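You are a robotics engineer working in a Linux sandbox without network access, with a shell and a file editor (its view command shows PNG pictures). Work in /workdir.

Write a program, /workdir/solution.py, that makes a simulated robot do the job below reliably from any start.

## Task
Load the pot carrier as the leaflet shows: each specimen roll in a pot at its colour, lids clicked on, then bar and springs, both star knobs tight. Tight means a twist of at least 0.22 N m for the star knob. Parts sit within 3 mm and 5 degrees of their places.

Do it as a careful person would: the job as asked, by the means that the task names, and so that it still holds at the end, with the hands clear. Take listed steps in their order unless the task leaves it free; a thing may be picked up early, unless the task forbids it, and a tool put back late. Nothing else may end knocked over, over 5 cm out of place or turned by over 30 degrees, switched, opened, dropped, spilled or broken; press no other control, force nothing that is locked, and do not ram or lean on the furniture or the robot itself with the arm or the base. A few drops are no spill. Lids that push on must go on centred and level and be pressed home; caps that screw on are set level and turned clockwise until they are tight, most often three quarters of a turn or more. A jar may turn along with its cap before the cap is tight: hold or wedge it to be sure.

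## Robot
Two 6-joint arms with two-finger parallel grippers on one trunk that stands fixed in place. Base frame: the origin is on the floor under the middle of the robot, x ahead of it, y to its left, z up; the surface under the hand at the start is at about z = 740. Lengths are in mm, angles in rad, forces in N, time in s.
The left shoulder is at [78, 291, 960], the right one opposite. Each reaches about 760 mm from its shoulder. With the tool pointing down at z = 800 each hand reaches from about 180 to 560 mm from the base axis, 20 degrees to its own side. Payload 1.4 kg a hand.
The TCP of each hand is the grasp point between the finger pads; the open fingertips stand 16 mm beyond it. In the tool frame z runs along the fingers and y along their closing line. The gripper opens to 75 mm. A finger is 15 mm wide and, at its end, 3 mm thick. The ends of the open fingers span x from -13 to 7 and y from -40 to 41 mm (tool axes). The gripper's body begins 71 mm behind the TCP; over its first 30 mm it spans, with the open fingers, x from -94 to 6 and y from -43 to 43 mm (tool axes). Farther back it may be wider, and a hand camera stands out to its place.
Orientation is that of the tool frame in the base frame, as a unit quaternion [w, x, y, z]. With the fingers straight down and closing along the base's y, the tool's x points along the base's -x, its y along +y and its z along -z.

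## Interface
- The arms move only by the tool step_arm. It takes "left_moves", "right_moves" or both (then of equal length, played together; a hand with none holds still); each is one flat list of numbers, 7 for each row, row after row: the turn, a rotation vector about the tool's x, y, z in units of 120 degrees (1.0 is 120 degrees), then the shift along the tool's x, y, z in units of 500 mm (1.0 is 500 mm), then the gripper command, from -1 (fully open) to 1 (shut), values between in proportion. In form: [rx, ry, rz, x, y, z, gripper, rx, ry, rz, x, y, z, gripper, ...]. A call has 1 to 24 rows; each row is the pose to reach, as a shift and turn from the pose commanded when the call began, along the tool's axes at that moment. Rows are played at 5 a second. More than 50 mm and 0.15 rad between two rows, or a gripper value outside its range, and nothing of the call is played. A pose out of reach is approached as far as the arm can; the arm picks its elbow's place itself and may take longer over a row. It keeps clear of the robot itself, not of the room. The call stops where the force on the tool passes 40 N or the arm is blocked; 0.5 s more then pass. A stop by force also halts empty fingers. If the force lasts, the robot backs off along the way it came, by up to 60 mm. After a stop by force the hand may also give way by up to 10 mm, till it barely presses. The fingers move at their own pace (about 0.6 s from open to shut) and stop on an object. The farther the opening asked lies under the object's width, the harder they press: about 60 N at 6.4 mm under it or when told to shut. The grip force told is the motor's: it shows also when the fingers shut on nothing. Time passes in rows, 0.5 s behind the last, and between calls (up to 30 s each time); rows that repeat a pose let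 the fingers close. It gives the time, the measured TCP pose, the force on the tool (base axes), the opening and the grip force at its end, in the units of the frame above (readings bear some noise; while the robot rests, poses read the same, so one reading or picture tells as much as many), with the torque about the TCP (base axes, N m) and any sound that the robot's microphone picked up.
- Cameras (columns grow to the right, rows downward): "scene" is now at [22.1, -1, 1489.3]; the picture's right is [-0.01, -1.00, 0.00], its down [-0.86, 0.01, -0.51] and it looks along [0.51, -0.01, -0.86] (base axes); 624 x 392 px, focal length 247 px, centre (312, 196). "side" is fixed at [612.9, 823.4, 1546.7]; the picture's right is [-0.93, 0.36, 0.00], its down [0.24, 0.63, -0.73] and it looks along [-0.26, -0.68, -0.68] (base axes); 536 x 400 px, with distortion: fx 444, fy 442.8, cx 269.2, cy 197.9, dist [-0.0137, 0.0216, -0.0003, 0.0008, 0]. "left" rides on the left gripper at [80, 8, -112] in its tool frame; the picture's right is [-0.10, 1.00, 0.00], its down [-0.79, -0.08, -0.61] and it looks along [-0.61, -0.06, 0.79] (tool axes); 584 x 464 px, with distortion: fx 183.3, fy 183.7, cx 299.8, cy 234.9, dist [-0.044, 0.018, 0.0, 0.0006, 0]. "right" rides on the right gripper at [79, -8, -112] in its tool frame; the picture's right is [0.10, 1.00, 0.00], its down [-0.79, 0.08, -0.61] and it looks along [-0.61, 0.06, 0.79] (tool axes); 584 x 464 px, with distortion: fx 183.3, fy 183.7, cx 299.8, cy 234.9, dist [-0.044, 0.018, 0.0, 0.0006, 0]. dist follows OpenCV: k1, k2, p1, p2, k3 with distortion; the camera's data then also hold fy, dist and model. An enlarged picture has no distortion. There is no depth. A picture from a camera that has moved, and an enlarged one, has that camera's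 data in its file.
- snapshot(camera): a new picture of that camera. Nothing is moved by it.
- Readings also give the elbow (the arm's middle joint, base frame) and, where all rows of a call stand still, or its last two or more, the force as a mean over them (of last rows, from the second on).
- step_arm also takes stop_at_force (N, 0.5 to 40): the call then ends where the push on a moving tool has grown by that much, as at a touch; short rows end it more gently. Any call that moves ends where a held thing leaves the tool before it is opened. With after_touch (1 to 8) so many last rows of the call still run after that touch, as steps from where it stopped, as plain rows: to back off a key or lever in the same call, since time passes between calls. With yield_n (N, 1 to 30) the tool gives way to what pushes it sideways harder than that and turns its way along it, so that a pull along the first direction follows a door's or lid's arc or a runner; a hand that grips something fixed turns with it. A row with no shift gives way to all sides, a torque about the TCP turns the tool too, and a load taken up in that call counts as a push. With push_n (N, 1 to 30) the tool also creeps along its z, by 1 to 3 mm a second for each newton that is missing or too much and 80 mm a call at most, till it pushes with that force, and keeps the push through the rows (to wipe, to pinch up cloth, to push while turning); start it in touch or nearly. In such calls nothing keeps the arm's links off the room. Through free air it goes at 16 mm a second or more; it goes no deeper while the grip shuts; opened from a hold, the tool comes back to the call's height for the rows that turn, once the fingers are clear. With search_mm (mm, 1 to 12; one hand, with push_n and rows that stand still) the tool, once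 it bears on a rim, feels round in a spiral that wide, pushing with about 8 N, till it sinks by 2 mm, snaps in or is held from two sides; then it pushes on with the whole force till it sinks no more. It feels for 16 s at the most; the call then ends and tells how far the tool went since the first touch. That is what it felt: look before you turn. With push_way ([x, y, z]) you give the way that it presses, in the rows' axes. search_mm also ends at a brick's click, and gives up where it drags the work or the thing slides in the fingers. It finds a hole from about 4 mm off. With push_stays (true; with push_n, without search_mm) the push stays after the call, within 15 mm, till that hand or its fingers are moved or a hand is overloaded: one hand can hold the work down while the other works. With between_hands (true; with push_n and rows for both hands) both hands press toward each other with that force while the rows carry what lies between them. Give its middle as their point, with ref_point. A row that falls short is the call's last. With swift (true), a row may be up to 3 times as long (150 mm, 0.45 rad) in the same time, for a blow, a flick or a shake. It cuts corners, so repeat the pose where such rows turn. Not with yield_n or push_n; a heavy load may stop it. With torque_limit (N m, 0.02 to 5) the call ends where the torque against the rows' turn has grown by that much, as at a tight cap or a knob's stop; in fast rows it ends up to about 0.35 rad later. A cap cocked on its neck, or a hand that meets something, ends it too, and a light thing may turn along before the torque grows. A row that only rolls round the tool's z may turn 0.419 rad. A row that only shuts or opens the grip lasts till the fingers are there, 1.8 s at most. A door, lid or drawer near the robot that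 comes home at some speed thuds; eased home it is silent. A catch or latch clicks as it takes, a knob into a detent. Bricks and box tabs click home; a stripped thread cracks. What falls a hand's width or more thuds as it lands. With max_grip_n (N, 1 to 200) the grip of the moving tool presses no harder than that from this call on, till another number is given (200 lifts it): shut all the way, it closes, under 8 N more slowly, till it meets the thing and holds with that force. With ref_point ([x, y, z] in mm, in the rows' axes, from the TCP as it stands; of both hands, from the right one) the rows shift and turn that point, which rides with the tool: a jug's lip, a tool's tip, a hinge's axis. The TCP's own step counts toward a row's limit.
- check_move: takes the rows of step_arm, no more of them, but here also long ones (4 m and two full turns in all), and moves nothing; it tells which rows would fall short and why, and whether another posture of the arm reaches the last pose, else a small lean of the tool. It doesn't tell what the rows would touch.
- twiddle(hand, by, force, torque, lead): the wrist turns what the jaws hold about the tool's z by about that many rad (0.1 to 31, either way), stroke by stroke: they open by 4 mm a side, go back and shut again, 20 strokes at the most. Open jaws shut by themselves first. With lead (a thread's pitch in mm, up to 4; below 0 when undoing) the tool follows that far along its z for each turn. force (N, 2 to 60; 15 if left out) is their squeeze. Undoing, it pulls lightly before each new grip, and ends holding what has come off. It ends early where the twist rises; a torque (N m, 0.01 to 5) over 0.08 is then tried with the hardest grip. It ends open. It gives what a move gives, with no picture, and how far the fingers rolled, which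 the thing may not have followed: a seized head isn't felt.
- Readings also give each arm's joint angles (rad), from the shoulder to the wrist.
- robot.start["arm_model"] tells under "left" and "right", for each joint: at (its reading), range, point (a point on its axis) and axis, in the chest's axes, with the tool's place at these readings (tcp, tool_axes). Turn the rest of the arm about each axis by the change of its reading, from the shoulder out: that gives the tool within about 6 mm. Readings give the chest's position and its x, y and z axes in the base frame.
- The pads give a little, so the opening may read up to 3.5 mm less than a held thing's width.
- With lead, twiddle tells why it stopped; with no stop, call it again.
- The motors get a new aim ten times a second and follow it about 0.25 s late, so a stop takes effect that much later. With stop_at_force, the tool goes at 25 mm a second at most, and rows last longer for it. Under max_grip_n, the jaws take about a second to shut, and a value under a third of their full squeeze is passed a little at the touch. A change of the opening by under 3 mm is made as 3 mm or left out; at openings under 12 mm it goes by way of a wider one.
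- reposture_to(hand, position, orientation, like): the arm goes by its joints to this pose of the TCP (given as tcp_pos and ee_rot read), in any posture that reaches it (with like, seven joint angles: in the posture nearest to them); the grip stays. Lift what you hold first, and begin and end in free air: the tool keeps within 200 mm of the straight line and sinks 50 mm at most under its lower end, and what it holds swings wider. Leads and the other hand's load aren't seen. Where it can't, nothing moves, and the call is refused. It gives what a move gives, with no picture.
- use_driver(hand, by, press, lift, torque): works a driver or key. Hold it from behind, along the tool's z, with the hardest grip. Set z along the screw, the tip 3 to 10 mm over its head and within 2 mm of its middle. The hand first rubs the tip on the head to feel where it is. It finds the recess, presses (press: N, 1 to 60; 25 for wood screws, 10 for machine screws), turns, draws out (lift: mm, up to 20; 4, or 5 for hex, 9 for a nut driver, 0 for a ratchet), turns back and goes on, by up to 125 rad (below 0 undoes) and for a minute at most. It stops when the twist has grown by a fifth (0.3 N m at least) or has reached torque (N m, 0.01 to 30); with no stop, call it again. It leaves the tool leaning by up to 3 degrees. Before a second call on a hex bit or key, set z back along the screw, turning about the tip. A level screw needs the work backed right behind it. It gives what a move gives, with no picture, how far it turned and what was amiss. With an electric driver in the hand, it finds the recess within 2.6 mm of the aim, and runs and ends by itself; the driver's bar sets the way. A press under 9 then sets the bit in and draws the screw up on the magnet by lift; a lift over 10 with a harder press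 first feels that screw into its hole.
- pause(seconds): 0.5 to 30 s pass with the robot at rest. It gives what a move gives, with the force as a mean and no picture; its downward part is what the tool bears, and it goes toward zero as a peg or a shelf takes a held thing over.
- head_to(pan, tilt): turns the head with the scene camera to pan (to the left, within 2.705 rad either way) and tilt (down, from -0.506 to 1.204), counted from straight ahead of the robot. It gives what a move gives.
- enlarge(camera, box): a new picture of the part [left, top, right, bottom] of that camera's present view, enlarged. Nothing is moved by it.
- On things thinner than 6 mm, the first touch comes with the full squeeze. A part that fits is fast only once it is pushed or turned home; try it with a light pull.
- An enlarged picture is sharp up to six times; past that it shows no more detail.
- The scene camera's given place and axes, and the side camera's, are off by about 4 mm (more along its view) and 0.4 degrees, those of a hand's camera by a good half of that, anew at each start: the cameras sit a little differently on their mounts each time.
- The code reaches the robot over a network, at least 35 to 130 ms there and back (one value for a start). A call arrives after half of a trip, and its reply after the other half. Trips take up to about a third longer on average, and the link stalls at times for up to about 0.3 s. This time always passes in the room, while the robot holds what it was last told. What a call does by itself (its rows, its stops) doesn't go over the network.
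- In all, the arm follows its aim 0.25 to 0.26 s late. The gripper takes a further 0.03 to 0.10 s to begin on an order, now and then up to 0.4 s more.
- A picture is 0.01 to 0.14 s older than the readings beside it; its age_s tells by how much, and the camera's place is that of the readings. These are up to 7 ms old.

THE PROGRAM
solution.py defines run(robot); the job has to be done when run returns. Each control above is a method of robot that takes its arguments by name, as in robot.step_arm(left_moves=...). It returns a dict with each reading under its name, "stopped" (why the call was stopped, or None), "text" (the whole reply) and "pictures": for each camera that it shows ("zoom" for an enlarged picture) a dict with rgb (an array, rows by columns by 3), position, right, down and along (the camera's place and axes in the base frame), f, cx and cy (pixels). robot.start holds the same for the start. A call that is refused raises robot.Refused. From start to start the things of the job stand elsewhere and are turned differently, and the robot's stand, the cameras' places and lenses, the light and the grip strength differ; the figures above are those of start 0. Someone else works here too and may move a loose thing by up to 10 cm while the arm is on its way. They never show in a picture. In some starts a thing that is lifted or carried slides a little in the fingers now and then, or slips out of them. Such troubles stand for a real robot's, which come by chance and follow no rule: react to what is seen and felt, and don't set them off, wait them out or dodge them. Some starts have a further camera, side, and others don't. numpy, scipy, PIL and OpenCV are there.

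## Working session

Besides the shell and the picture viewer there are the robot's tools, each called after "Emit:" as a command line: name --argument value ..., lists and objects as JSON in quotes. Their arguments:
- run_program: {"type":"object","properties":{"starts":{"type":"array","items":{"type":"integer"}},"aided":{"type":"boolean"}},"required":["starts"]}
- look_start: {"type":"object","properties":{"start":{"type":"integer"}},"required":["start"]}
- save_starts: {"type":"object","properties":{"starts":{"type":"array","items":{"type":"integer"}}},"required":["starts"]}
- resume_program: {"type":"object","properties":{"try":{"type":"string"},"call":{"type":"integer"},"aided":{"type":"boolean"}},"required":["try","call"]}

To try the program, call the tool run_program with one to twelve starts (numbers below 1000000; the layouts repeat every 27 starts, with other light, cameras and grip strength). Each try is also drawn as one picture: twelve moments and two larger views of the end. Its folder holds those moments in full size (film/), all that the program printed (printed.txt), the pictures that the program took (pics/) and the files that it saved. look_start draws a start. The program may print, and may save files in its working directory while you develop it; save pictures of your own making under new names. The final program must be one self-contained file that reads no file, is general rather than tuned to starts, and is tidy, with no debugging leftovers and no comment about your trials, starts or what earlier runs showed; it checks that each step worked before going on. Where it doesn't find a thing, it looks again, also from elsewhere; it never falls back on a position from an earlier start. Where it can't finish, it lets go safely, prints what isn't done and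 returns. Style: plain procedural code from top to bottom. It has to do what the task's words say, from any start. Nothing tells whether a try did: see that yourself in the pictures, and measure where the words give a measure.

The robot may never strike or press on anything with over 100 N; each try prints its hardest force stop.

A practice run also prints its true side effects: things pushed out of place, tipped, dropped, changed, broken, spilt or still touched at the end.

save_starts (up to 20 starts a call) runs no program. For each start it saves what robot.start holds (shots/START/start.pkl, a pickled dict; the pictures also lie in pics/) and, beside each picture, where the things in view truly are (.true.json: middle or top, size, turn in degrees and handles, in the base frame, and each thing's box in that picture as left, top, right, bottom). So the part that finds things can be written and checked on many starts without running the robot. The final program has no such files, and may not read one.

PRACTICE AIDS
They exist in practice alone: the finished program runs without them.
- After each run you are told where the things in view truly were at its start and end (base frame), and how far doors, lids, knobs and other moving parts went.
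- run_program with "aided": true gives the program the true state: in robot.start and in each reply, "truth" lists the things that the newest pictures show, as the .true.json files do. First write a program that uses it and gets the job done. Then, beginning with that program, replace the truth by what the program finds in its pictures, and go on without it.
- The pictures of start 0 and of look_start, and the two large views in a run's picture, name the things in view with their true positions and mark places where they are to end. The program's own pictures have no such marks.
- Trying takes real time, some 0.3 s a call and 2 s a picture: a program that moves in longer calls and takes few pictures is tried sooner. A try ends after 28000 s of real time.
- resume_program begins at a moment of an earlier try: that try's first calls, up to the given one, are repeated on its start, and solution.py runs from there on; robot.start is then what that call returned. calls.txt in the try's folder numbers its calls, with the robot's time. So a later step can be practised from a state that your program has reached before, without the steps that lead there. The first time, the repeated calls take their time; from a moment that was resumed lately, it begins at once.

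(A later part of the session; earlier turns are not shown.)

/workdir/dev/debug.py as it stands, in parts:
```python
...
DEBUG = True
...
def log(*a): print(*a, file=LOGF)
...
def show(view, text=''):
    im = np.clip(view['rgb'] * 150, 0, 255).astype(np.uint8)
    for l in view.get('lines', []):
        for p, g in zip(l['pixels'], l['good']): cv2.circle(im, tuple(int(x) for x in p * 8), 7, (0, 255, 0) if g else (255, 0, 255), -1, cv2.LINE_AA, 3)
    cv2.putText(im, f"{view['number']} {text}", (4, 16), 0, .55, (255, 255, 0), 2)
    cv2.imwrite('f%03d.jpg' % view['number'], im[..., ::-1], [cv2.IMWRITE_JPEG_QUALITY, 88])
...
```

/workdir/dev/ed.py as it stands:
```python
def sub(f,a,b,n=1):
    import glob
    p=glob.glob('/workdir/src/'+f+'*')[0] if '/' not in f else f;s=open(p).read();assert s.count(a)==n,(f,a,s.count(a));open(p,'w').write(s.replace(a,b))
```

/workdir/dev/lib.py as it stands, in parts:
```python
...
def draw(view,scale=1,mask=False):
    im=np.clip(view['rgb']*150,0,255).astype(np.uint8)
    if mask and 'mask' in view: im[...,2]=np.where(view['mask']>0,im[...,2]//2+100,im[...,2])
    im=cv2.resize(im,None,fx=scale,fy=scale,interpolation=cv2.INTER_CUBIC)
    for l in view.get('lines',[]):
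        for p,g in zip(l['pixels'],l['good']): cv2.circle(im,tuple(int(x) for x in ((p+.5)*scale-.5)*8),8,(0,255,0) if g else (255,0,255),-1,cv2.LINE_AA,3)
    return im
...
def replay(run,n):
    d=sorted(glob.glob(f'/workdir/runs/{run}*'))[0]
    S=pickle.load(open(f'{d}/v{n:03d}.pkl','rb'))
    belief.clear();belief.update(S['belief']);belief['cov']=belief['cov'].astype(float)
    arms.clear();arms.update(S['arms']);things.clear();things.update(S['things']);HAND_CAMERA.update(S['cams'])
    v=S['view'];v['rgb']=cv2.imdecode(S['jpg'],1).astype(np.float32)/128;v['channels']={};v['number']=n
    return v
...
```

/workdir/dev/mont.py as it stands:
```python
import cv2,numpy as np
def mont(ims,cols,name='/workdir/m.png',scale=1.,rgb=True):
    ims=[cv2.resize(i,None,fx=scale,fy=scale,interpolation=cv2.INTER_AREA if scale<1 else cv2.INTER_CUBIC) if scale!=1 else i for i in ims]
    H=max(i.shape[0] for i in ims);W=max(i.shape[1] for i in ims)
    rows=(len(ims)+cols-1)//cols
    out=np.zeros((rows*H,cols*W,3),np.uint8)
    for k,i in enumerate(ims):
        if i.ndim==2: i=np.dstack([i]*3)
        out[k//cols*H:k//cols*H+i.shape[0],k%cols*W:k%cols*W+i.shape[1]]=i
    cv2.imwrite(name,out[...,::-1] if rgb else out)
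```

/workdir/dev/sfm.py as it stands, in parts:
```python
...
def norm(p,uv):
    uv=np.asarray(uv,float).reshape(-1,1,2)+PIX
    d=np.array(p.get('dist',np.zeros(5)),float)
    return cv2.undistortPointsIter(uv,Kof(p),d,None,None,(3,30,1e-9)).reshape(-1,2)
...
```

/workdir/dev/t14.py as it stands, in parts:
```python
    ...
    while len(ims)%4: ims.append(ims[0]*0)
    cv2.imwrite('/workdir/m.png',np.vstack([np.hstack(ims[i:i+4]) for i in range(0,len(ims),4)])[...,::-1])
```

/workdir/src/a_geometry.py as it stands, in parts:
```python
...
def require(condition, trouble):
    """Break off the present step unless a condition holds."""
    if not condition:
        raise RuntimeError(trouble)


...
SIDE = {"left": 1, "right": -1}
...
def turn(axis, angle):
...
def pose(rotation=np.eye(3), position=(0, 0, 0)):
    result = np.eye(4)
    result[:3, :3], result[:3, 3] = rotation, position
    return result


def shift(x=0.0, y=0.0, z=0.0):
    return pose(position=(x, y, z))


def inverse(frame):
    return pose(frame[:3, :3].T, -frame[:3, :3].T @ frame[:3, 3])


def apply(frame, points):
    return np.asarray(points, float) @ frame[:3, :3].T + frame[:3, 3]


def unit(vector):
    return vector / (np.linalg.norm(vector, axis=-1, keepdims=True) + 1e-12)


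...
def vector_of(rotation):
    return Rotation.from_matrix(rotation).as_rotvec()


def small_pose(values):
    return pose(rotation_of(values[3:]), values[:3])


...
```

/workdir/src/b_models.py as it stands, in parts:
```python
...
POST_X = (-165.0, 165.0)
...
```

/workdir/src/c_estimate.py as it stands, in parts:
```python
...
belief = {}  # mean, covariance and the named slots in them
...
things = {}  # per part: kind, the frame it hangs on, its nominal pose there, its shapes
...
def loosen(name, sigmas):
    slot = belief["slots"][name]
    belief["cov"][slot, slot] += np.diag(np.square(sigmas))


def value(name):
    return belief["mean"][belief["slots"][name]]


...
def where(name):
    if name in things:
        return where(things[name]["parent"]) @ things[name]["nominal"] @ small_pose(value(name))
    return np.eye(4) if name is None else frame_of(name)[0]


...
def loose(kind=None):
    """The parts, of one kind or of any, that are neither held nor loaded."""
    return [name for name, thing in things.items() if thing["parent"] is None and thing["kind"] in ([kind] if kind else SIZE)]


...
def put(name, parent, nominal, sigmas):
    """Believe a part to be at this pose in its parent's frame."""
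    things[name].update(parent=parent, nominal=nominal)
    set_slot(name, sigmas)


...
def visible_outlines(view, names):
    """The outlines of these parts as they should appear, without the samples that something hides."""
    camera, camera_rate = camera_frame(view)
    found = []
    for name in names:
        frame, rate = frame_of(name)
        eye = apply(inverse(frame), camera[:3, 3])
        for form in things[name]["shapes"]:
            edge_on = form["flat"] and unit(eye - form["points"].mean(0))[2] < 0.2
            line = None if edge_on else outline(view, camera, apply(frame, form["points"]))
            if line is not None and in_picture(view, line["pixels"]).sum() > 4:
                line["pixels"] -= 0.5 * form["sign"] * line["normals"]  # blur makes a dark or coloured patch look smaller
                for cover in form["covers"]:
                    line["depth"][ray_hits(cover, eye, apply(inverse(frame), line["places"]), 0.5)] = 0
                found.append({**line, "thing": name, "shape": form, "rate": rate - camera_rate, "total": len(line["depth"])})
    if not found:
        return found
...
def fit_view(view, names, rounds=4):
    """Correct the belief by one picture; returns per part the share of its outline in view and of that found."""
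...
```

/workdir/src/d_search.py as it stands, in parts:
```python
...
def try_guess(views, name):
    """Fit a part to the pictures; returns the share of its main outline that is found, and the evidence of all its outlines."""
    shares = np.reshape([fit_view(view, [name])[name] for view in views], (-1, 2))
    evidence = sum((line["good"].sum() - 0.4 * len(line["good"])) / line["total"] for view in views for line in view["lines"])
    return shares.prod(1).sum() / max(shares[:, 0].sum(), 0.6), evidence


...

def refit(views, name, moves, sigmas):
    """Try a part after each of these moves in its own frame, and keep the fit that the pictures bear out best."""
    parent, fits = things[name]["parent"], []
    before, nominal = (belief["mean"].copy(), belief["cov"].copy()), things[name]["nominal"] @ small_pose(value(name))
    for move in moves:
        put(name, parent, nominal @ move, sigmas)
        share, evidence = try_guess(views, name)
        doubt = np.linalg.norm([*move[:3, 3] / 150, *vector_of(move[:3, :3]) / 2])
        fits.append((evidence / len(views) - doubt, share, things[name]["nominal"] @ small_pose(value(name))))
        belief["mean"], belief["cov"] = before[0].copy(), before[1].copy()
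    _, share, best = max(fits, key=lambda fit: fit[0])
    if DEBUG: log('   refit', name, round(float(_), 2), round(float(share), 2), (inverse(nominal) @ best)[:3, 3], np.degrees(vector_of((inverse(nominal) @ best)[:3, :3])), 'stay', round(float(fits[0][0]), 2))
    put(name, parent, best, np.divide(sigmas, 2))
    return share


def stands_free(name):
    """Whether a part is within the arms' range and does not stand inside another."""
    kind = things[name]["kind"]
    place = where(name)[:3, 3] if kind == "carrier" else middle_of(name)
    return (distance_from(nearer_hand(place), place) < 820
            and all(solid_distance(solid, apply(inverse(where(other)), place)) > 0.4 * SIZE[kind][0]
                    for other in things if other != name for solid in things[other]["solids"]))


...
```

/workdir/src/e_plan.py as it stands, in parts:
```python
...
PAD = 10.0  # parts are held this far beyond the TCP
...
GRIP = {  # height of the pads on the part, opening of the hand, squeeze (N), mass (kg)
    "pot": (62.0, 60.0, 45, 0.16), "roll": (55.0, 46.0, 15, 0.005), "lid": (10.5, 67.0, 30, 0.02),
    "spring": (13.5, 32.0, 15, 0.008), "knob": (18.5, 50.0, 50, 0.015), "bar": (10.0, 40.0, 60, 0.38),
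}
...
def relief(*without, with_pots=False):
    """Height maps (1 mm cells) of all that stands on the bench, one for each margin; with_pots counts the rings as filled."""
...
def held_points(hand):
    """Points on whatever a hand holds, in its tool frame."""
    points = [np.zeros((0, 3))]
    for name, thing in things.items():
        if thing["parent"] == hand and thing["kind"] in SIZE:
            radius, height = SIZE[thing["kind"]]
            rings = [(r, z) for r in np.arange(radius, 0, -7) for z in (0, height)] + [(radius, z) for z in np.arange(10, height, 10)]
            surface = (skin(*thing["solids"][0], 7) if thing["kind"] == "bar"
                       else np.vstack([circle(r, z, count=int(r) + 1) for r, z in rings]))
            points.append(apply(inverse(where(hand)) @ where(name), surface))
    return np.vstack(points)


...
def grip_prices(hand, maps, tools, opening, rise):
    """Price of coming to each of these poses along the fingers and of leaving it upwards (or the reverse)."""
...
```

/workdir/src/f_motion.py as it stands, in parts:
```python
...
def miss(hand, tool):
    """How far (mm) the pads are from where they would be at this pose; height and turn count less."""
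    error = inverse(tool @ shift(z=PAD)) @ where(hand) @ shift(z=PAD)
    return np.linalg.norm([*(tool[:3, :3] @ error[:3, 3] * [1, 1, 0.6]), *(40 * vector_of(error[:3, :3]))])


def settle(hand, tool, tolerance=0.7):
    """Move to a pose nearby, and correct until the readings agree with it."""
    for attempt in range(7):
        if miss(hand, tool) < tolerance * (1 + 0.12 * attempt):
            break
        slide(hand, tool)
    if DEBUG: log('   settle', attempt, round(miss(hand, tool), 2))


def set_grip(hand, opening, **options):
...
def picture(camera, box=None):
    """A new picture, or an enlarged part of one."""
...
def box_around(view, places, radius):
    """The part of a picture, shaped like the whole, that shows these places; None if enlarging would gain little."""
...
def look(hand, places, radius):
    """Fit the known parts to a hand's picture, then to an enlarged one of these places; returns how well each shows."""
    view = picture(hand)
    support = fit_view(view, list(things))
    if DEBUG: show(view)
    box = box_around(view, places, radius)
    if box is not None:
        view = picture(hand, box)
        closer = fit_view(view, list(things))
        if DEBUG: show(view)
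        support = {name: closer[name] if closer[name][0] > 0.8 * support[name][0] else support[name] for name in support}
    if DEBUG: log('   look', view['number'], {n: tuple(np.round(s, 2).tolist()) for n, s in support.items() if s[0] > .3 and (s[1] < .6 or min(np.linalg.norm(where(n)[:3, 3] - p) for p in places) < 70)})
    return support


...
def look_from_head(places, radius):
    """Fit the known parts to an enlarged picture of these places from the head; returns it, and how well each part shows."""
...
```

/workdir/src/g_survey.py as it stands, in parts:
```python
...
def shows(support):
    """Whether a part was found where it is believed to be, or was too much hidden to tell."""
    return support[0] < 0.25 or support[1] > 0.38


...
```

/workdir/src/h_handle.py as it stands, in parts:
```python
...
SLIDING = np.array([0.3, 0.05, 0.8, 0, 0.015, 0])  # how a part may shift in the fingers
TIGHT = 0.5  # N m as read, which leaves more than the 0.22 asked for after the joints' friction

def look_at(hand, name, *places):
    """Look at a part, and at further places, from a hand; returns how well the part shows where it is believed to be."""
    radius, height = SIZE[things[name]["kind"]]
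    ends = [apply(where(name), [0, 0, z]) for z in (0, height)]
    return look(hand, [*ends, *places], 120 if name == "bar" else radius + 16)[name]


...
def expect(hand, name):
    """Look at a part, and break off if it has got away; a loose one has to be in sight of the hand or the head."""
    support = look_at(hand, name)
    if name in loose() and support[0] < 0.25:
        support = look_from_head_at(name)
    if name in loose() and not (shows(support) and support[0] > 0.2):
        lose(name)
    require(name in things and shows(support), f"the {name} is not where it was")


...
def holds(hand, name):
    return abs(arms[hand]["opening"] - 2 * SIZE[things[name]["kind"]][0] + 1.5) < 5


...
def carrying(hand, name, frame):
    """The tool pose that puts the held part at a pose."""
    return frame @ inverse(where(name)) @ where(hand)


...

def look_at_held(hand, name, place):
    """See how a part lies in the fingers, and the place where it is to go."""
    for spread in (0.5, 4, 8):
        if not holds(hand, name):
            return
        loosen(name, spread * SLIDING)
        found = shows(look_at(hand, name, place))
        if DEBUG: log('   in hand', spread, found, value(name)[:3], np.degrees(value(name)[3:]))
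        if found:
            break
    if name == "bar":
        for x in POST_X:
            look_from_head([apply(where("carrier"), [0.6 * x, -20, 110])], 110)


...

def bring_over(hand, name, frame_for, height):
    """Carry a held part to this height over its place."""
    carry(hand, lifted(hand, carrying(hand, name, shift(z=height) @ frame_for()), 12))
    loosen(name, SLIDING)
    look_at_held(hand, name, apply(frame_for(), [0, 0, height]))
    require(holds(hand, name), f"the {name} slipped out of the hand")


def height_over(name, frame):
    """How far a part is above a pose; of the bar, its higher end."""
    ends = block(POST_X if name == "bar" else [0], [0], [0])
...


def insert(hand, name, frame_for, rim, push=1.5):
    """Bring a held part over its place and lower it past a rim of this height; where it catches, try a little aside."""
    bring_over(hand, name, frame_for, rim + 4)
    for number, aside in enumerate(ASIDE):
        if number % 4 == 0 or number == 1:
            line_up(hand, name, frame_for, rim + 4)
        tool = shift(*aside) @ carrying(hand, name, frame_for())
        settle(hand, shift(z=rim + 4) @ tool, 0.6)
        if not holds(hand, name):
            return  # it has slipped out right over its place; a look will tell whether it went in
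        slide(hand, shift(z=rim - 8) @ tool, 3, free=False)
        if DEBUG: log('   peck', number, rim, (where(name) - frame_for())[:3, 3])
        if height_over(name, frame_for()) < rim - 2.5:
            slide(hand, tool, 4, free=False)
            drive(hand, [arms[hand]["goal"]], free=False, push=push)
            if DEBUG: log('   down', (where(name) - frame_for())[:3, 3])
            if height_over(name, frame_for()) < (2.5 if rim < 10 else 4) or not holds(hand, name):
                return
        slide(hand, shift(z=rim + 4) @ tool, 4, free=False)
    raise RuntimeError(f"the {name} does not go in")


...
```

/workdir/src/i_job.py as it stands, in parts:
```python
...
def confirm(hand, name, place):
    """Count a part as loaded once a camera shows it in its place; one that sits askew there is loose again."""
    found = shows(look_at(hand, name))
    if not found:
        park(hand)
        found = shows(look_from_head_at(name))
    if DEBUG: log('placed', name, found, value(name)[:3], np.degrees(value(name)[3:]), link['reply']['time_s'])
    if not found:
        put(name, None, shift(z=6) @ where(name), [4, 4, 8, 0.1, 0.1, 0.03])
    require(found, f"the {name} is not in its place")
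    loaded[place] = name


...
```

```bash
cd /workdir && cat > /tmp/e1.py <<'EOF'
exec(open('dev/ed.py').read())
import re
s=open('src/d_search.py').read()
a=s.index('def refit(');b=s.index('def stands_free')
s=s[:a]+'''def refit(views, name, moves, sigmas):
    """Try a part after each of these moves in its own frame; returns whether it fits the pictures better than it did, and is moved."""
    parent, nominal = things[name]["parent"], things[name]["nominal"]
    before, frame = (belief["mean"].copy(), belief["cov"].copy()), nominal @ small_pose(value(name))
    fits = [(try_guess(views, name)[1] / len(views) + 0.08, None)]
    for move in moves:
        belief["mean"], belief["cov"] = before[0].copy(), before[1].copy()
        put(name, parent, frame @ move, sigmas)
        evidence, fitted = try_guess(views, name)[1] / len(views), move @ small_pose(value(name))
        fits.append((evidence - np.linalg.norm([*fitted[:3, 3] / 150, *vector_of(fitted[:3, :3]) / 2]), fitted))
    belief["mean"], belief["cov"], things[name]["nominal"] = *before, nominal
    best = max(fits, key=lambda fit: fit[0])[1]
    if DEBUG: log('   refit', name, 'stay', round(float(fits[0][0]), 2), 'best', round(float(max(f[0] for f in fits[1:])), 2), best is not None and (best[:3, 3], np.degrees(vector_of(best[:3, :3]))))
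    if best is not None:
        put(name, parent, frame @ best, np.divide(sigmas, 2))
    return best is not None


'''+s[b:]
open('src/d_search.py','w').write(s)

sub('f_motion','''    """Fit the known parts to a hand's picture, then to an enlarged one of these places; returns how well each shows."""
    view = picture(hand)
    support = fit_view(view, list(things))
    if DEBUG: show(view)
    box = box_around(view, places, radius)
    if box is not None:
        view = picture(hand, box)
        closer = fit_view(view, list(things))
        if DEBUG: show(view)
''','''    """Fit the known parts to a hand's picture, then to an enlarged one of these places; returns them, and how well each part shows."""
    views = [picture(hand)]
    support = fit_view(views[0], list(things))
    if DEBUG: show(views[0])
    box = box_around(views[0], places, radius)
    if box is not None:
        views.append(picture(hand, box))
        closer = fit_view(views[1], list(things))
        if DEBUG: show(views[1])
''')
sub('f_motion',"log('   look', view['number'],","log('   look', views[-1]['number'],")
sub('f_motion','''for p in places) < 70)})
    return support''','''for p in places) < 70)})
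    return views, support''')
sub('f_motion','''    if DEBUG: log('   settle', attempt, round(miss(hand, tool), 2))
''','''    if DEBUG: log('   settle', attempt, round(miss(hand, tool), 2))
    require(miss(hand, tool) < 7, f"the {hand} hand does not get to its place")
''')
sub('h_handle','''    """Look at a part, and at further places, from a hand; returns how well the part shows where it is believed to be."""''','''    """Look at a part, and at further places, from a hand; returns the pictures, and how well the part shows in them."""''')
sub('h_handle','''    return look(hand, [*ends, *places], 120 if name == "bar" else radius + 16)[name]
''','''    views, support = look(hand, [*ends, *places], 120 if name == "bar" else radius + 16)
    return views, support[name]
''')
sub('h_handle','''    support = look_at(hand, name)
    if name in loose()''','''    support = look_at(hand, name)[1]
    if name in loose()''')
sub('i_job','found = shows(look_at(hand, name))','found = shows(look_at(hand, name)[1])')
EOF
python3 /tmp/e1.py; grep -h "in hand" runs/027*/log.txt | awk '{print $3,$4}' | sort | uniq -c; grep -h "settle" runs/02[567]*/log.txt | awk '$3>3{print $3}' | sort -n | tr '\n' ' '; echo; grep -h " head .*'bar'" runs/027*/log.txt | sed "s/.*'bar': //;s/).*/)/" | tr '\n' ' ' | cut -c1-1500
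```

```text
     33 0.5 False
    585 0.5 True
     23 4 False
     10 4 True
     19 8 False
      4 8 True
3.1 3.23 3.25 3.35 4.27 5.09 5.54 8.14 11.39 11.48 11.86 12.64 14.9 16.97 17.22 17.4 17.64 17.71 18.27 18.38 20.94 21.77 25.57 27.94 31.39 32.09 32.09 32.41 33.21 33.3 33.36 34.71 34.76 34.98 35.18 35.41 35.43 35.69 35.76 36.17 36.44 36.86 37.33 38.58 39.16 39.67 40.38 44.57 44.95 45.06 45.44 49.5 50.47 50.51 50.69 50.74 50.79 50.91 50.93 50.98 50.99 51.06 51.07 51.09 51.14 51.15 51.3 51.36 51.49 51.61 51.64 
(0.46, 1.0) (0.45, 1.0) (0.45, 1.0) (0.45, 1.0) (0.45, 1.0) (0.45, 1.0) (0.19, 1.0) (0.45, 1.0) (0.17, 1.0) (0.45, 1.0) (0.17, 1.0) (0.45, 1.0) (0.19, 1.0) (0.39, 1.0) (0.47, 1.0) (0.42, 1.0) (0.45, 1.0) (0.41, 1.0) (0.45, 1.0) (0.4, 1.0) (0.46, 1.0) (0.42, 1.0) (0.46, 1.0) (0.48, 1.0) (0.4, 1.0) (0.48, 1.0) (0.38, 1.0) (0.47, 1.0) (0.38, 1.0) (0.64, 0.16) (0.59, 0.09) (0.64, 0.17) (0.64, 0.17) (0.64, 0.17) (0.6, 0.11) (0.64, 0.41) (0.45, 0.5) (0.34, 0.27) (0.45, 0.44) (0.78, 0.44) (0.92, 0.56) (0.45, 1.0) (0.31, 1.0) (0.45, 1.0) (0.31, 1.0) (0.45, 1.0) (0.35, 1.0) (0.47, 0.98) (0.25, 0.96) (0.47, 1.0) (0.25, 1.0) (0.46, 1.0) (0.25, 1.0) (0.46, 1.0) (0.25, 1.0) (0.46, 1.0) (0.26, 1.0) (0.47, 0.42) (0.43, 0.53) (0.43, 1.0) (0.5, 1.0) (0.44, 1.0) (0.49, 1.0) (0.43, 1.0) (0.49, 1.0) (0.42, 1.0) (0.49, 1.0) (0.4, 1.0) (0.48, 1.0) (0.45, 1.0) (0.25, 1.0) (0.45, 1.0) (0.25, 1.0) (0.45, 1.0) (0.25, 1.0) (0.45, 1.0) (0.26, 0.93) (0.45, 1.0) (0.28, 1.0) (0.44, 1.0) (0.25, 1.0) (0.49, 1.0) (0.4, 1.0) (0.49, 1.0) (0.37, 1.0) (0.49, 1.0) (0.39, 1.0) (0.46, 1.0) (0.22, 1.0) (0.46, 1.0) (0.23, 1.0) (0.46, 1.0) (0.23, 1.0) (0.46, 1.0) (0.22, 1.0) (0.4, 1.0) (0.41, 1.0) (0.41, 1.0) 
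```

```bash
cd /workdir && grep -n "settle" runs/02[567]*/log.txt | awk '$4>5' | cut -c1-90 | head -40; grep -n "found\|inspect\|MISHAP" runs/027*144*/log.txt | cut -c1-170 | head -30
```

```text
runs/026_start57/log.txt:393:   settle 6 12.64
runs/026_start57/log.txt:478:   settle 6 20.94
runs/026_start72/log.txt:509:   settle 6 5.09
runs/027_start143/log.txt:130:   settle 6 8.14
runs/027_start144/log.txt:63:   settle 6 16.97
runs/027_start144/log.txt:70:   settle 6 27.94
runs/027_start144/log.txt:77:   settle 6 32.09
runs/027_start144/log.txt:79:   settle 6 32.09
runs/027_start144/log.txt:86:   settle 6 34.71
runs/027_start144/log.txt:93:   settle 6 34.76
runs/027_start144/log.txt:100:   settle 6 45.06
runs/027_start144/log.txt:102:   settle 6 45.44
runs/027_start144/log.txt:104:   settle 6 44.57
runs/027_start144/log.txt:106:   settle 6 44.95
runs/027_start144/log.txt:113:   settle 6 49.5
runs/027_start144/log.txt:120:   settle 6 50.51
runs/027_start144/log.txt:127:   settle 6 51.36
runs/027_start144/log.txt:129:   settle 6 51.06
runs/027_start144/log.txt:131:   settle 6 50.91
runs/027_start144/log.txt:133:   settle 6 51.3
runs/027_start144/log.txt:135:   settle 6 51.09
runs/027_start144/log.txt:142:   settle 6 50.93
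runs/027_start144/log.txt:149:   settle 6 51.15
runs/027_start144/log.txt:156:   settle 6 51.61
runs/027_start144/log.txt:158:   settle 6 50.47
runs/027_start144/log.txt:160:   settle 6 50.74
runs/027_start144/log.txt:162:   settle 6 50.98
runs/027_start144/log.txt:164:   settle 6 50.79
runs/027_start144/log.txt:171:   settle 6 50.69
runs/027_start144/log.txt:178:   settle 6 51.14
runs/027_start144/log.txt:185:   settle 6 51.49
runs/027_start144/log.txt:187:   settle 6 51.07
runs/027_start144/log.txt:189:   settle 6 50.99
runs/027_start144/log.txt:191:   settle 6 51.64
runs/027_start144/log.txt:201:   settle 6 17.4
runs/027_start145/log.txt:34:   settle 6 17.22
runs/027_start145/log.txt:41:   settle 6 33.21
runs/027_start145/log.txt:44:   settle 6 36.17
runs/027_start145/log.txt:49:   settle 6 35.18
runs/027_start145/log.txt:52:   settle 6 35.76
193:MISHAP the pot 3 does not go in 468.1 {'call': 308, 'pic': 156}
204:MISHAP the pot 3 is not where it was 499.6 {'call': 325, 'pic': 164}
206:  found pot 3 (array([461.22, 385.31, 763.  ]), 90) [464.01 378.17 780.  ]
207:  inspect [461.22 385.31 763.  ]
210:  found pot 3 (array([596.18, 522.18, 763.  ]), 90) [461.22 385.31 763.  ]
264:MISHAP the fingers missed the pot 3 659.7 {'call': 389, 'pic': 211}
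275:MISHAP the fingers missed the pot 3 712.7 {'call': 406, 'pic': 226}
286:MISHAP the fingers missed the pot 3 763.6 {'call': 421, 'pic': 241}
291:MISHAP the pot 3 is not where it was 801.2 {'call': 430, 'pic': 250}
293:  found pot 3 (array([461.36, 385.51, 763.  ]), 90) [582.87 523.36 763.  ]
294:  inspect [461.36 385.51 763.  ]
297:  found pot 3 (array([580.71, 521.68, 763.  ]), 90) [461.36 385.51 763.  ]
307:MISHAP the fingers missed the pot 3 871.3 {'call': 447, 'pic': 269}
314:MISHAP the pot 3 is not where it was 916.8 {'call': 458, 'pic': 282}
316:  found pot 3 False [576.68 523.15 763.  ]
317:  inspect [576.68 523.15 763.  ]
320:  found pot 3 (array([460.44, 384.94, 763.  ]), 90) [576.68 523.15 763.  ]
```

```bash
cd /workdir && sed -n '388,397p;473,482p' runs/026_start57/log.txt | cut -c1-200; echo; sed -n '124,134p' runs/027_start143/log.txt | cut -c1-200; sed -n '204,212p' runs/027_start144/log.txt | cut -c1-250; ls runs/027_start144/c[0-9]*.png
```

```text
   peck 2 45.0 [ 1.2  -0.47 37.95]
   down [ 0.57  2.   34.65]
   settle 3 0.58
   peck 3 45.0 [-1.2   0.58 40.19]
   down [-2.07  2.82 24.12]
   settle 6 12.64
   look 269 {'bar': (0.34, 0.89), 'lid 1': (0.48, 1.0), 'lid 3': (0.52, 0.55)}
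   in hand 0.5 True [ 0.62 -0.19 -0.78] [ 0.19 -0.45 -0.11]
   head 271 {'bar': (0.45, 0.02)}
   head 273 {'bar': (0.22, 0.54)}
   in hand 0.5 False [ 0.09 -0.19  0.16] [ 0.   -0.22  0.  ]
   look 327 {'spring 1': (0.9, 0.95), 'knob 1': (0.63, 0.3)}
   in hand 4 False [ 0.23 -0.2   0.29] [ 0.01 -1.32  0.  ]
   look 329 {'spring 1': (0.9, 0.95), 'knob 1': (0.61, 0.31)}
   in hand 8 False [-0.7  -0.27  1.2 ] [ 0.01 -4.52  0.  ]
   settle 6 20.94
   look 331 {'carrier': (0.87, 0.0), 'lid 3': (0.45, 0.0), 'spring 1': (0.41, 0.09), 'knob 1': (0.63, 0.72)}
   in hand 0.5 True [ 0.37 -0.18  0.28] [ 0.   -1.83  0.  ]
   settle 6 2.38
   look 333 {'spring 1': (0.9, 0.95), 'knob 1': (0.63, 0.62)}

   yaw -54 1.01
   low way [84, 84, 84, 84, 84, 84, 84, 84, 84, 84, 84, 84, 83, 83, 93, 113, 113, 115, 115]
   look 115 {'pot 1': (0.72, 0.15)}
   in hand 0.5 False [0.27 0.19 1.59] [-0.26  0.46  0.  ]
   look 117 {'pot 1': (0.7, 0.44)}
   in hand 4 True [0.87 0.41 3.21] [-0.28 -0.93  0.  ]
   settle 6 8.14
   look 119 {'pot 1': (0.71, 0.14)}
   in hand 0.5 False [1.12 0.47 3.46] [-0.3  -0.79  0.  ]
   look 121 {'pot 1': (0.69, 0.38)}
   in hand 4 False [1.77 0.54 4.64] [-0.33 -2.36  0.  ]
MISHAP the pot 3 is not where it was 499.6 {'call': 325, 'pic': 164}
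   way 12.49 [[497.0, 390.0, 751.0], [305.0, 349.0, 975.0], [-67.0, 517.0, 1003.0], [-67.0, 517.0, 1003.0]]
  found pot 3 (array([461.22, 385.31, 763.  ]), 90) [464.01 378.17 780.  ]
  inspect [461.22 385.31 763.  ]
   way 0.5 [[-66.0, 515.0, 999.0], [-65.0, 515.0, 1013.0], [423.0, 324.0, 1005.0], [422.0, 324.0, 915.0]]
   way 0.46 [[421.0, 324.0, 913.0], [421.0, 324.0, 913.0], [402.0, 422.0, 965.0], [402.0, 422.0, 965.0]]
  found pot 3 (array([596.18, 522.18, 763.  ]), 90) [461.22 385.31 763.  ]
fetch pot 4 [595.39 253.12 780.  ] 0 0.61 left [ 0. 35.] False
   way 0.43 [[401.0, 422.0, 962.0], [401.0, 422.0, 962.0], [563.0, 254.0, 862.0], [563.0, 254.0, 862.0]]
runs/027_start144/c014.png
runs/027_start144/c171.png
runs/027_start144/c175.png
runs/027_start144/c218.png
runs/027_start144/c233.png
runs/027_start144/c248.png
runs/027_start144/c257.png
runs/027_start144/c261.png
runs/027_start144/c276.png
runs/027_start144/c289.png
runs/027_start144/c293.png
```

```bash
cd /workdir && cat > /tmp/e2.py <<'EOF'
exec(open('dev/ed.py').read())
s=open('src/h_handle.py').read()
a=s.index('def look_at_held(');b=s.index('def bring_over')
s=s[:a]+'''def slips(hand, name):
    """The moves, in its own frame, by which a held part may have slid along its axis and swung about the pads."""
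    pads = shift(*apply(inverse(where(name)) @ where(hand), [0, 0, PAD]) * [1, 0, 1])
    farthest, swings = SLIPS[things[name]["kind"]]
    return [pads @ pose(turn(1, swing)) @ inverse(pads) @ shift(z=-length)
            for swing in np.radians([0, *swings, *np.negative(swings)]) for length in np.arange(-3.5, farthest, 3.5)]


def look_at_held(hand, name, place):
    """See how a part lies in the fingers, and the place where it is to go; of the long bar, the head sees the ends."""
    for _ in range(3):
        if not holds(hand, name):
            return
        loosen(name, SLIDING / 2)
        views, support = look_at(hand, name, place)
        if name == "bar":
            views, supports = zip(*[look_from_head([apply(where("carrier"), [0.6 * x, -20, 110])], 110) for x in POST_X])
            support = np.min([support[name] for support in supports], 0)
        if DEBUG: log('   in hand', np.round(support, 2), value(name)[:3], np.degrees(value(name)[3:]))
        if support[1] > 0.8 or not refit(views, name, slips(hand, name), [1.5, 0.1, 1.5, 0.003, 0.02 if name == "bar" else 0.05, 0]):
            return


def line_up(hand, name, frame_for, height):
    """Hold a part at this height over its place, judged by looking at both."""
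    tool_for = lambda: carrying(hand, name, shift(z=height) @ frame_for())
    for _ in range(3):
        if np.linalg.norm(vector_of(where(hand)[:3, :3].T @ tool_for()[:3, :3])) > 0.12:
            price = grip_prices(hand, relief(), [carrying(hand, name, frame_for())], GRIP[things[name]["kind"]][1], height)[0]
            require(price < 6, f"the {name} has swung too far in the fingers")
        settle(hand, tool_for())
        look_at_held(hand, name, apply(frame_for(), [0, 0, height]))
        if miss(hand, tool_for()) < 1.5:
            break


'''+s[b:]
open('src/h_handle.py','w').write(s)
sub('h_handle','''TIGHT = 0.5 ''','''SLIPS = {  # how far (mm) it may slide at once, and by what angles (degrees) it may swing
    "pot": (18, (8, 16, 25, 35)), "roll": (18, (8, 16, 25)), "lid": (8, (8,)),
    "spring": (8, (8, 16)), "knob": (8, (8,)), "bar": (8, (2, 4, 7, 11)),
}
TIGHT = 0.5 ''')
sub('h_handle','''shift(z=height) @ frame_for()), 12))''','''shift(z=height) @ frame_for()), 16))''')
sub('h_handle','''            if height_over(name, frame_for()) < (2.5 if rim < 10 else 4) or not holds(hand, name):
                return''','''            down = height_over(name, frame_for()) < (2.5 if rim < 10 else 4)
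            if (down and np.linalg.norm((where(name) - frame_for())[:2, 3]) < 6) or not holds(hand, name):
                return''')
sub('e_plan','''    """Points on whatever a hand holds, in its tool frame."""''','''    """Points on whatever a hand holds, in its tool frame; a tall part counts as longer, for it may slide down."""''')
sub('e_plan','''            rings = [(r, z) for r in np.arange(radius, 0, -7) for z in (0, height)] + [(radius, z) for z in np.arange(10, height, 10)]
''','''            foot = -8 if height > 30 else 0
            rings = [(r, z) for r in np.arange(radius, 0, -7) for z in (foot, height)] + [(radius, z) for z in np.arange(foot + 10, height, 10)]
''')
EOF
python3 /tmp/e2.py
cat > dev/t15.py <<'EOF'
from lib import *
import lib,re
def cases(run):
    L=open(glob.glob(f'/workdir/runs/{run}*/log.txt')[0]).read().split('\n');out=[];fresh=True
    for a,b in zip(L,L[1:]):
        if 'low way' in a: fresh=True
        if b.startswith('   in hand 0.5') and a.startswith('   look') and fresh:
            out.append(int(a.split()[1]))
            if 'False' in b: fresh=False
    return out
def one(run,n):
    z=replay(run,n);w=replay(run,n-1)
    name=[k for k,t in things.items() if t['parent'] in SIDE][0];hand=things[name]['parent']
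    if name=='bar' or w['camera']!=hand or w['focal'][0]>z['focal'][0]-1: return
    s=fit_view(w,list(things))[name];c=fit_view(z,list(things))[name]
    s=c if c[0]>.8*s[0] else s
    STAT['n']+=1
    if s[1]>.8: return
    STAT['refit']+=1;old=where(name);t=time.time()
    moved=refit([w,z],name,slips(hand,name),[1.5,.1,1.5,.003,.05,0]);STAT['t']+=time.time()-t
    if moved:
        fit_view(w,list(things));s2=fit_view(z,list(things))[name];d=inverse(old)@where(name)
        print(run[-3:],n,name,np.round(s,2),'->',np.round(s2,2),d[:3,3].round(1),np.degrees(vector_of(d[:3,:3]))[1].round(1),flush=True)
STAT=dict(n=0,refit=0,t=0)
for run in sys.argv[1:]:
    for n in cases(run): one(run,n)
print(STAT)
EOF
cd dev; (python3 t15.py 027_start{72,65,113,77,140,153} > /tmp/a.txt 2>&1 &  python3 t15.py 027_start{141,143,144,145,147,148} > /tmp/b.txt 2>&1; wait); cat /tmp/a.txt /tmp/b.txt
```

```text
t65 60 pot 1 [0.77 0.45] -> [0.76 0.73] [ 0.6 -0.   0.6] -0.8
t65 74 pot 2 [0.75 0.77] -> [0.74 0.8 ] [7.  0.1 0.1] -1.0
t65 76 pot 2 [0.75 0.73] -> [0.92 0.36] [6.  0.  0.4] -0.7
t65 116 pot 4 [0.9  0.75] -> [0.91 0.86] [ 0.8 -0.  -1.2] 1.0
t65 118 pot 4 [0.89 0.77] -> [0.91 0.85] [ 0.9 -0.  -1.2] 1.0
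t65 120 pot 4 [0.89 0.78] -> [0.9  0.85] [ 1.1  0.  -1.3] 1.0
Traceback (most recent call last):
  File "/workdir/dev/t15.py", line 26, in <module>
    for n in cases(run): one(run,n)
                         ~~~^^^^^^^
  File "/workdir/dev/t15.py", line 13, in one
    name=[k for k,t in things.items() if t['parent'] in SIDE][0];hand=things[name]['parent']
         ~~~~~~~~~~~~~~~~~~~~~~~~~~~~~~~~~~~~~~~~~~~~~~~~~~~~^^^
IndexError: list index out of range
141 96 pot 4 [0.86 0.54] -> [0.88 0.85] [ 1.5 -0.  -1.2] 0.5
Traceback (most recent call last):
  File "/workdir/dev/t15.py", line 26, in <module>
    for n in cases(run): one(run,n)
                         ~~~^^^^^^^
  File "/workdir/dev/t15.py", line 13, in one
    name=[k for k,t in things.items() if t['parent'] in SIDE][0];hand=things[name]['parent']
         ~~~~~~~~~~~~~~~~~~~~~~~~~~~~~~~~~~~~~~~~~~~~~~~~~~~~^^^
IndexError: list index out of range
```

```bash
cd /workdir/dev && python3 - <<'EOF'
s=open('t15.py').read()
s=s.replace("""    name=[k for""","""    if not any(t['parent'] in SIDE for t in things.values()): return
    name=[k for""").replace("STAT=dict(n=0,refit=0,t=0)\nfor run in sys.argv[1:]:\n    for n in cases(run): one(run,n)\nprint(STAT)","STAT=dict(n=0,refit=0,t=0)\nif __name__=='__main__':\n  for run in sys.argv[1:]:\n    for n in cases(run): one(run,n)\n  print(STAT)")
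open('t15.py','w').write(s)
EOF
cat > t16.py <<'EOF'
from t15 import *
ims=[]
for a in sys.argv[1].split():
  for n in a.split(':')[1].split(','):
    run=a.split(':')[0];n=int(n)
    z=replay(run,n);w=replay(run,n-1)
    name=[k for k,t in things.items() if t['parent'] in SIDE][0];hand=things[name]['parent']
    fit_view(w,list(things));fit_view(z,list(things));ims+=[draw(w),draw(z)]
    lib.DEBUG=True;refit([w,z],name,slips(hand,name),[1.5,.1,1.5,.003,.05,0]);lib.DEBUG=False
    fit_view(w,list(things));fit_view(z,list(things));ims+=[draw(z)]
ims=[cv2.resize(i,None,fx=.8,fy=.8,interpolation=cv2.INTER_AREA) for i in ims]
cv2.imwrite('/workdir/m.png',np.vstack([np.hstack(ims[i:i+3]) for i in range(0,len(ims),3)])[...,::-1])
EOF
python3 t16.py "027_start65:74,116"; (python3 t15.py 027_start{72,65,113,77,140,153} > /tmp/a.txt 2>&1 &  python3 t15.py 027_start{141,143,144,145,147,148} > /tmp/b.txt 2>&1; wait); cat /tmp/a.txt /tmp/b.txt
```

```text
   refit pot 2 stay 0.32 best 0.43 (array([7.27, 0.02, 0.37]), array([-0.04, -1.44, -0.  ]))
   refit pot 4 stay 0.71 best 0.73 (array([ 0.83, -0.  , -1.27]), array([-0.03,  1.1 ,  0.  ]))
Still running in the background as job /tmp/bash_jobs.1000/fc2a57034add (pid 16661).Traceback (most recent call last):
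  File "/workdir/dev/t16.py", line 12, in <module>
    cv2.imwrite('/workdir/m.png',np.vstack([np.hstack(ims[i:i+3]) for i in range(0,len(ims),3)])[...,::-1])
                                            ~~~~~~~~~^^^^^^^^^^^^
    return _nx.concatenate(arrs, 1, dtype=dtype, casting=casting)
           ~~~~~~~~~~~~~~~^^^^^^^^^^^^^^^^^^^^^^^^^^^^^^^^^^^^^^^
ValueError: all the input array dimensions except for the concatenation axis must match exactly, but along dimension 0, the array at index 0 has size 371 and the array at index 1 has size 370
```

View /workdir/m.png

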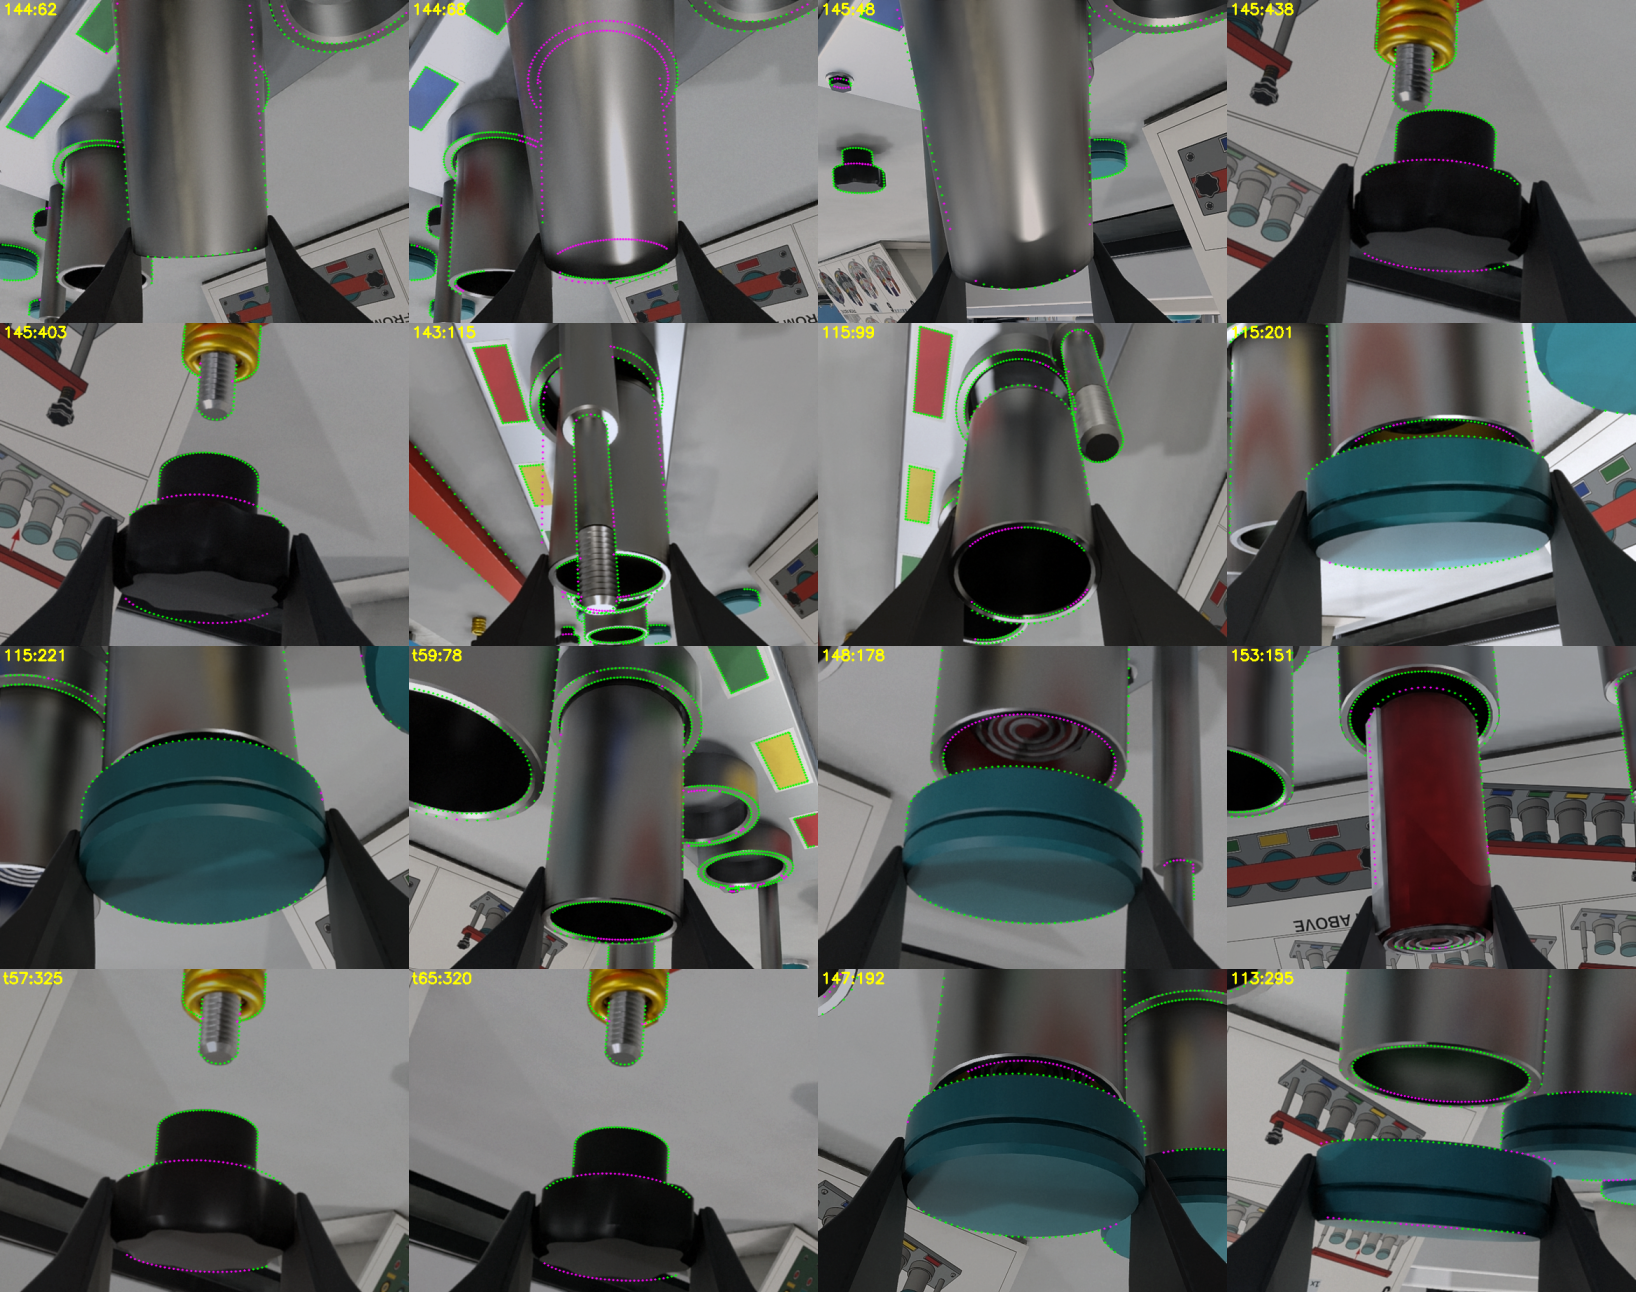

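```bash
cd /workdir/dev && cat /tmp/a.txt /tmp/b.txt; kill -- -$(cat /tmp/bash_jobs.1000/fc2a57034add/pid); sed -i 's/cv2.resize(i,None,fx=.8,fy=.8,/cv2.resize(i,(467,371),/' t16.py; sed -i '1i import os;os.environ["OPENBLAS_NUM_THREADS"]=os.environ["OMP_NUM_THREADS"]="1"' lib.py; time python3 t16.py "027_start65:74,116"
```

```text
t65 60 pot 1 [0.77 0.45] -> [0.76 0.73] [ 0.6 -0.   0.6] -0.8
t65 74 pot 2 [0.75 0.77] -> [0.74 0.8 ] [7.  0.1 0.1] -1.0
t65 76 pot 2 [0.75 0.73] -> [0.92 0.36] [6.  0.  0.4] -0.7
t65 116 pot 4 [0.9  0.75] -> [0.91 0.86] [ 0.8 -0.  -1.2] 1.0
t65 118 pot 4 [0.89 0.77] -> [0.91 0.85] [ 0.9 -0.  -1.2] 1.0
t65 120 pot 4 [0.89 0.78] -> [0.9  0.85] [ 1.1  0.  -1.3] 1.0
113 48 pot 2 [0.89 0.68] -> [0.91 0.84] [ 0.2 -0.  -0.6] 0.5
113 50 pot 2 [0.9  0.67] -> [0.91 0.85] [ 1.4 -0.  -1. ] 0.7
141 96 pot 4 [0.86 0.54] -> [0.88 0.85] [ 1.5 -0.  -1.2] 0.5
143 115 pot 1 [0.72 0.15] -> [0.57 0.78] [-10.5  -0.2 -12.2] 1.5
143 390 spring 2 [0.45 0.71] -> [0.48 1.  ] [-0.6 -0.  -0.1] -2.3
143 400 spring 2 [0.45 0.58] -> [0.45 0.96] [-1.5 -0.   1.8] -2.4
143 402 spring 2 [0.44 0.6 ] -> [0.41 0.89] [-0.1 -0.   1.1] -1.8
144 62 pot 3 [0.86 0.05] -> [0.69 0.71] [-23.6   0.  -12.9] 13.5
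144 158 pot 3 [0.85 0.02] -> [0.21 0.  ] [-0.8 -0.1  8.6] 26.2
145 175 pot 1 [0.86 0.71] -> [0.88 0.9 ] [ 0.9 -0.1 -1.1] 0.9
145 177 pot 1 [0.85 0.76] -> [0.87 0.88] [ 1.   0.  -1.3] 1.0
   refit pot 2 stay 0.32 best 0.43 (array([7.27, 0.02, 0.37]), array([-0.04, -1.44, -0.  ]))
   refit pot 4 stay 0.71 best 0.73 (array([ 0.83, -0.  , -1.27]), array([-0.03,  1.1 ,  0.  ]))
real	0m7.195s
user	0m7.069s
sys	0m0.106s
```

View /workdir/m.png

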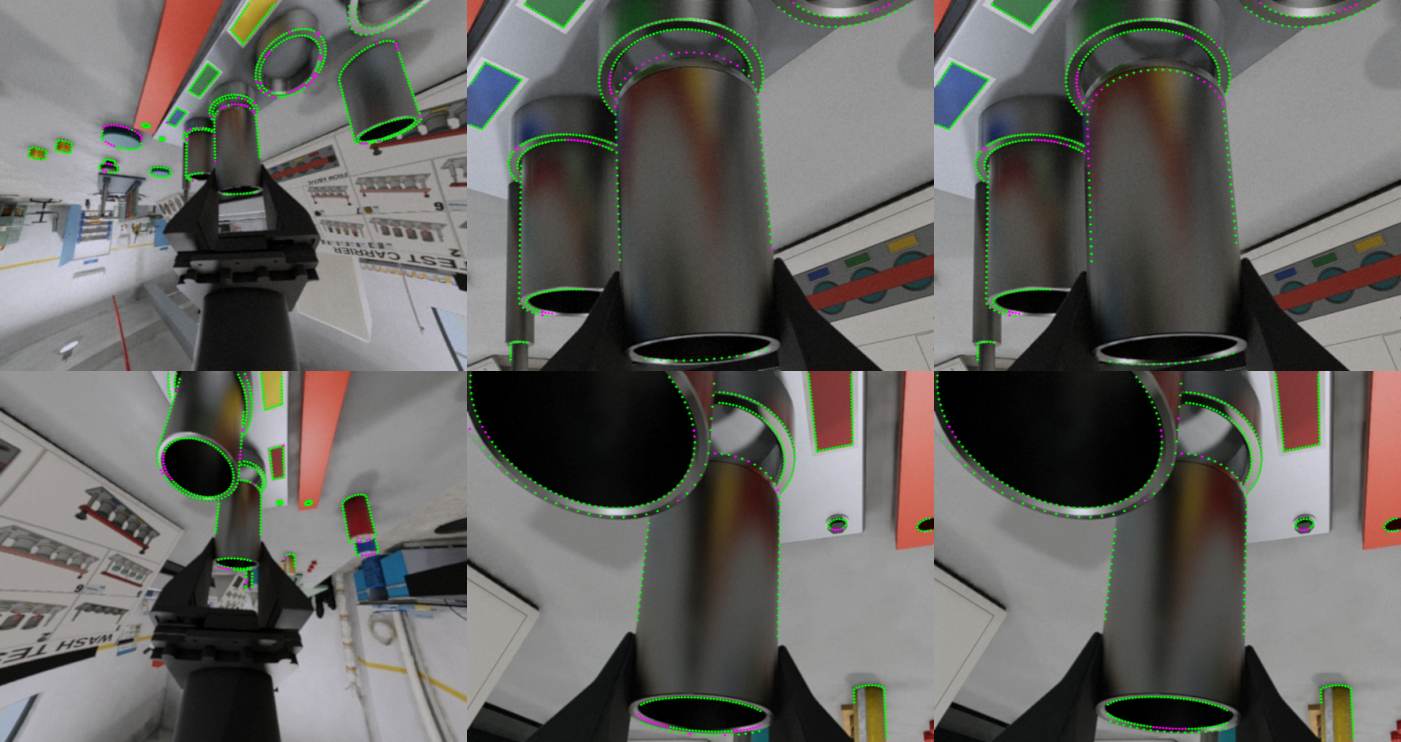

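```bash
cd /workdir && python3 - <<'EOF'
exec(open('dev/ed.py').read())
sub('c_estimate','''unit(eye - form["points"].mean(0))[2] < 0.2''','''unit(eye - form["points"].mean(0))[2] < (0.06 if things[name]["parent"] in SIDE else 0.2)''')
sub('d_search','''        fits.append((evidence - np.linalg.norm([*fitted[:3, 3] / 150, *vector_of(fitted[:3, :3]) / 2]), fitted))''','''        doubt = 0.05 * np.sqrt(np.linalg.norm([*fitted[:3, 3], *60 * vector_of(fitted[:3, :3])]))
        fits.append((evidence - doubt, fitted))''')
sub('d_search','/ len(views) + 0.08, None)]','/ len(views) + 0.06, None)]')
EOF
cd dev; time python3 t16.py "027_start65:74,76 027_start143:115 027_start144:62 027_start145:48 026_start59:78 026_start115:99"
```

```text
   refit pot 2 stay 0.84 best 0.75 False
   refit pot 2 stay 0.92 best 0.82 False
   refit pot 1 stay 0.03 best 0.22 (array([-10.68,  -0.04, -12.02]), array([ 0.17,  1.59, -0.01]))
   refit pot 3 stay -0.43 best -0.05 (array([-23.61,   0.01, -11.08]), array([-0.01, 15.72,  0.  ]))
   refit pot 1 stay -0.09 best -0.09 (array([-46.66,   0.01,  -5.07]), array([ 0.  , 37.41, -0.  ]))
   refit pot 2 stay -0.12 best 0.57 (array([-0.3 , -0.  , -6.08]), array([ 0.01, -0.3 ,  0.  ]))
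   refit pot 3 stay 0.5 best 0.59 (array([-0.77,  0.02,  2.22]), array([ 0.05, -1.43,  0.  ]))
real	0m25.528s
user	0m25.317s
sys	0m0.104s
```

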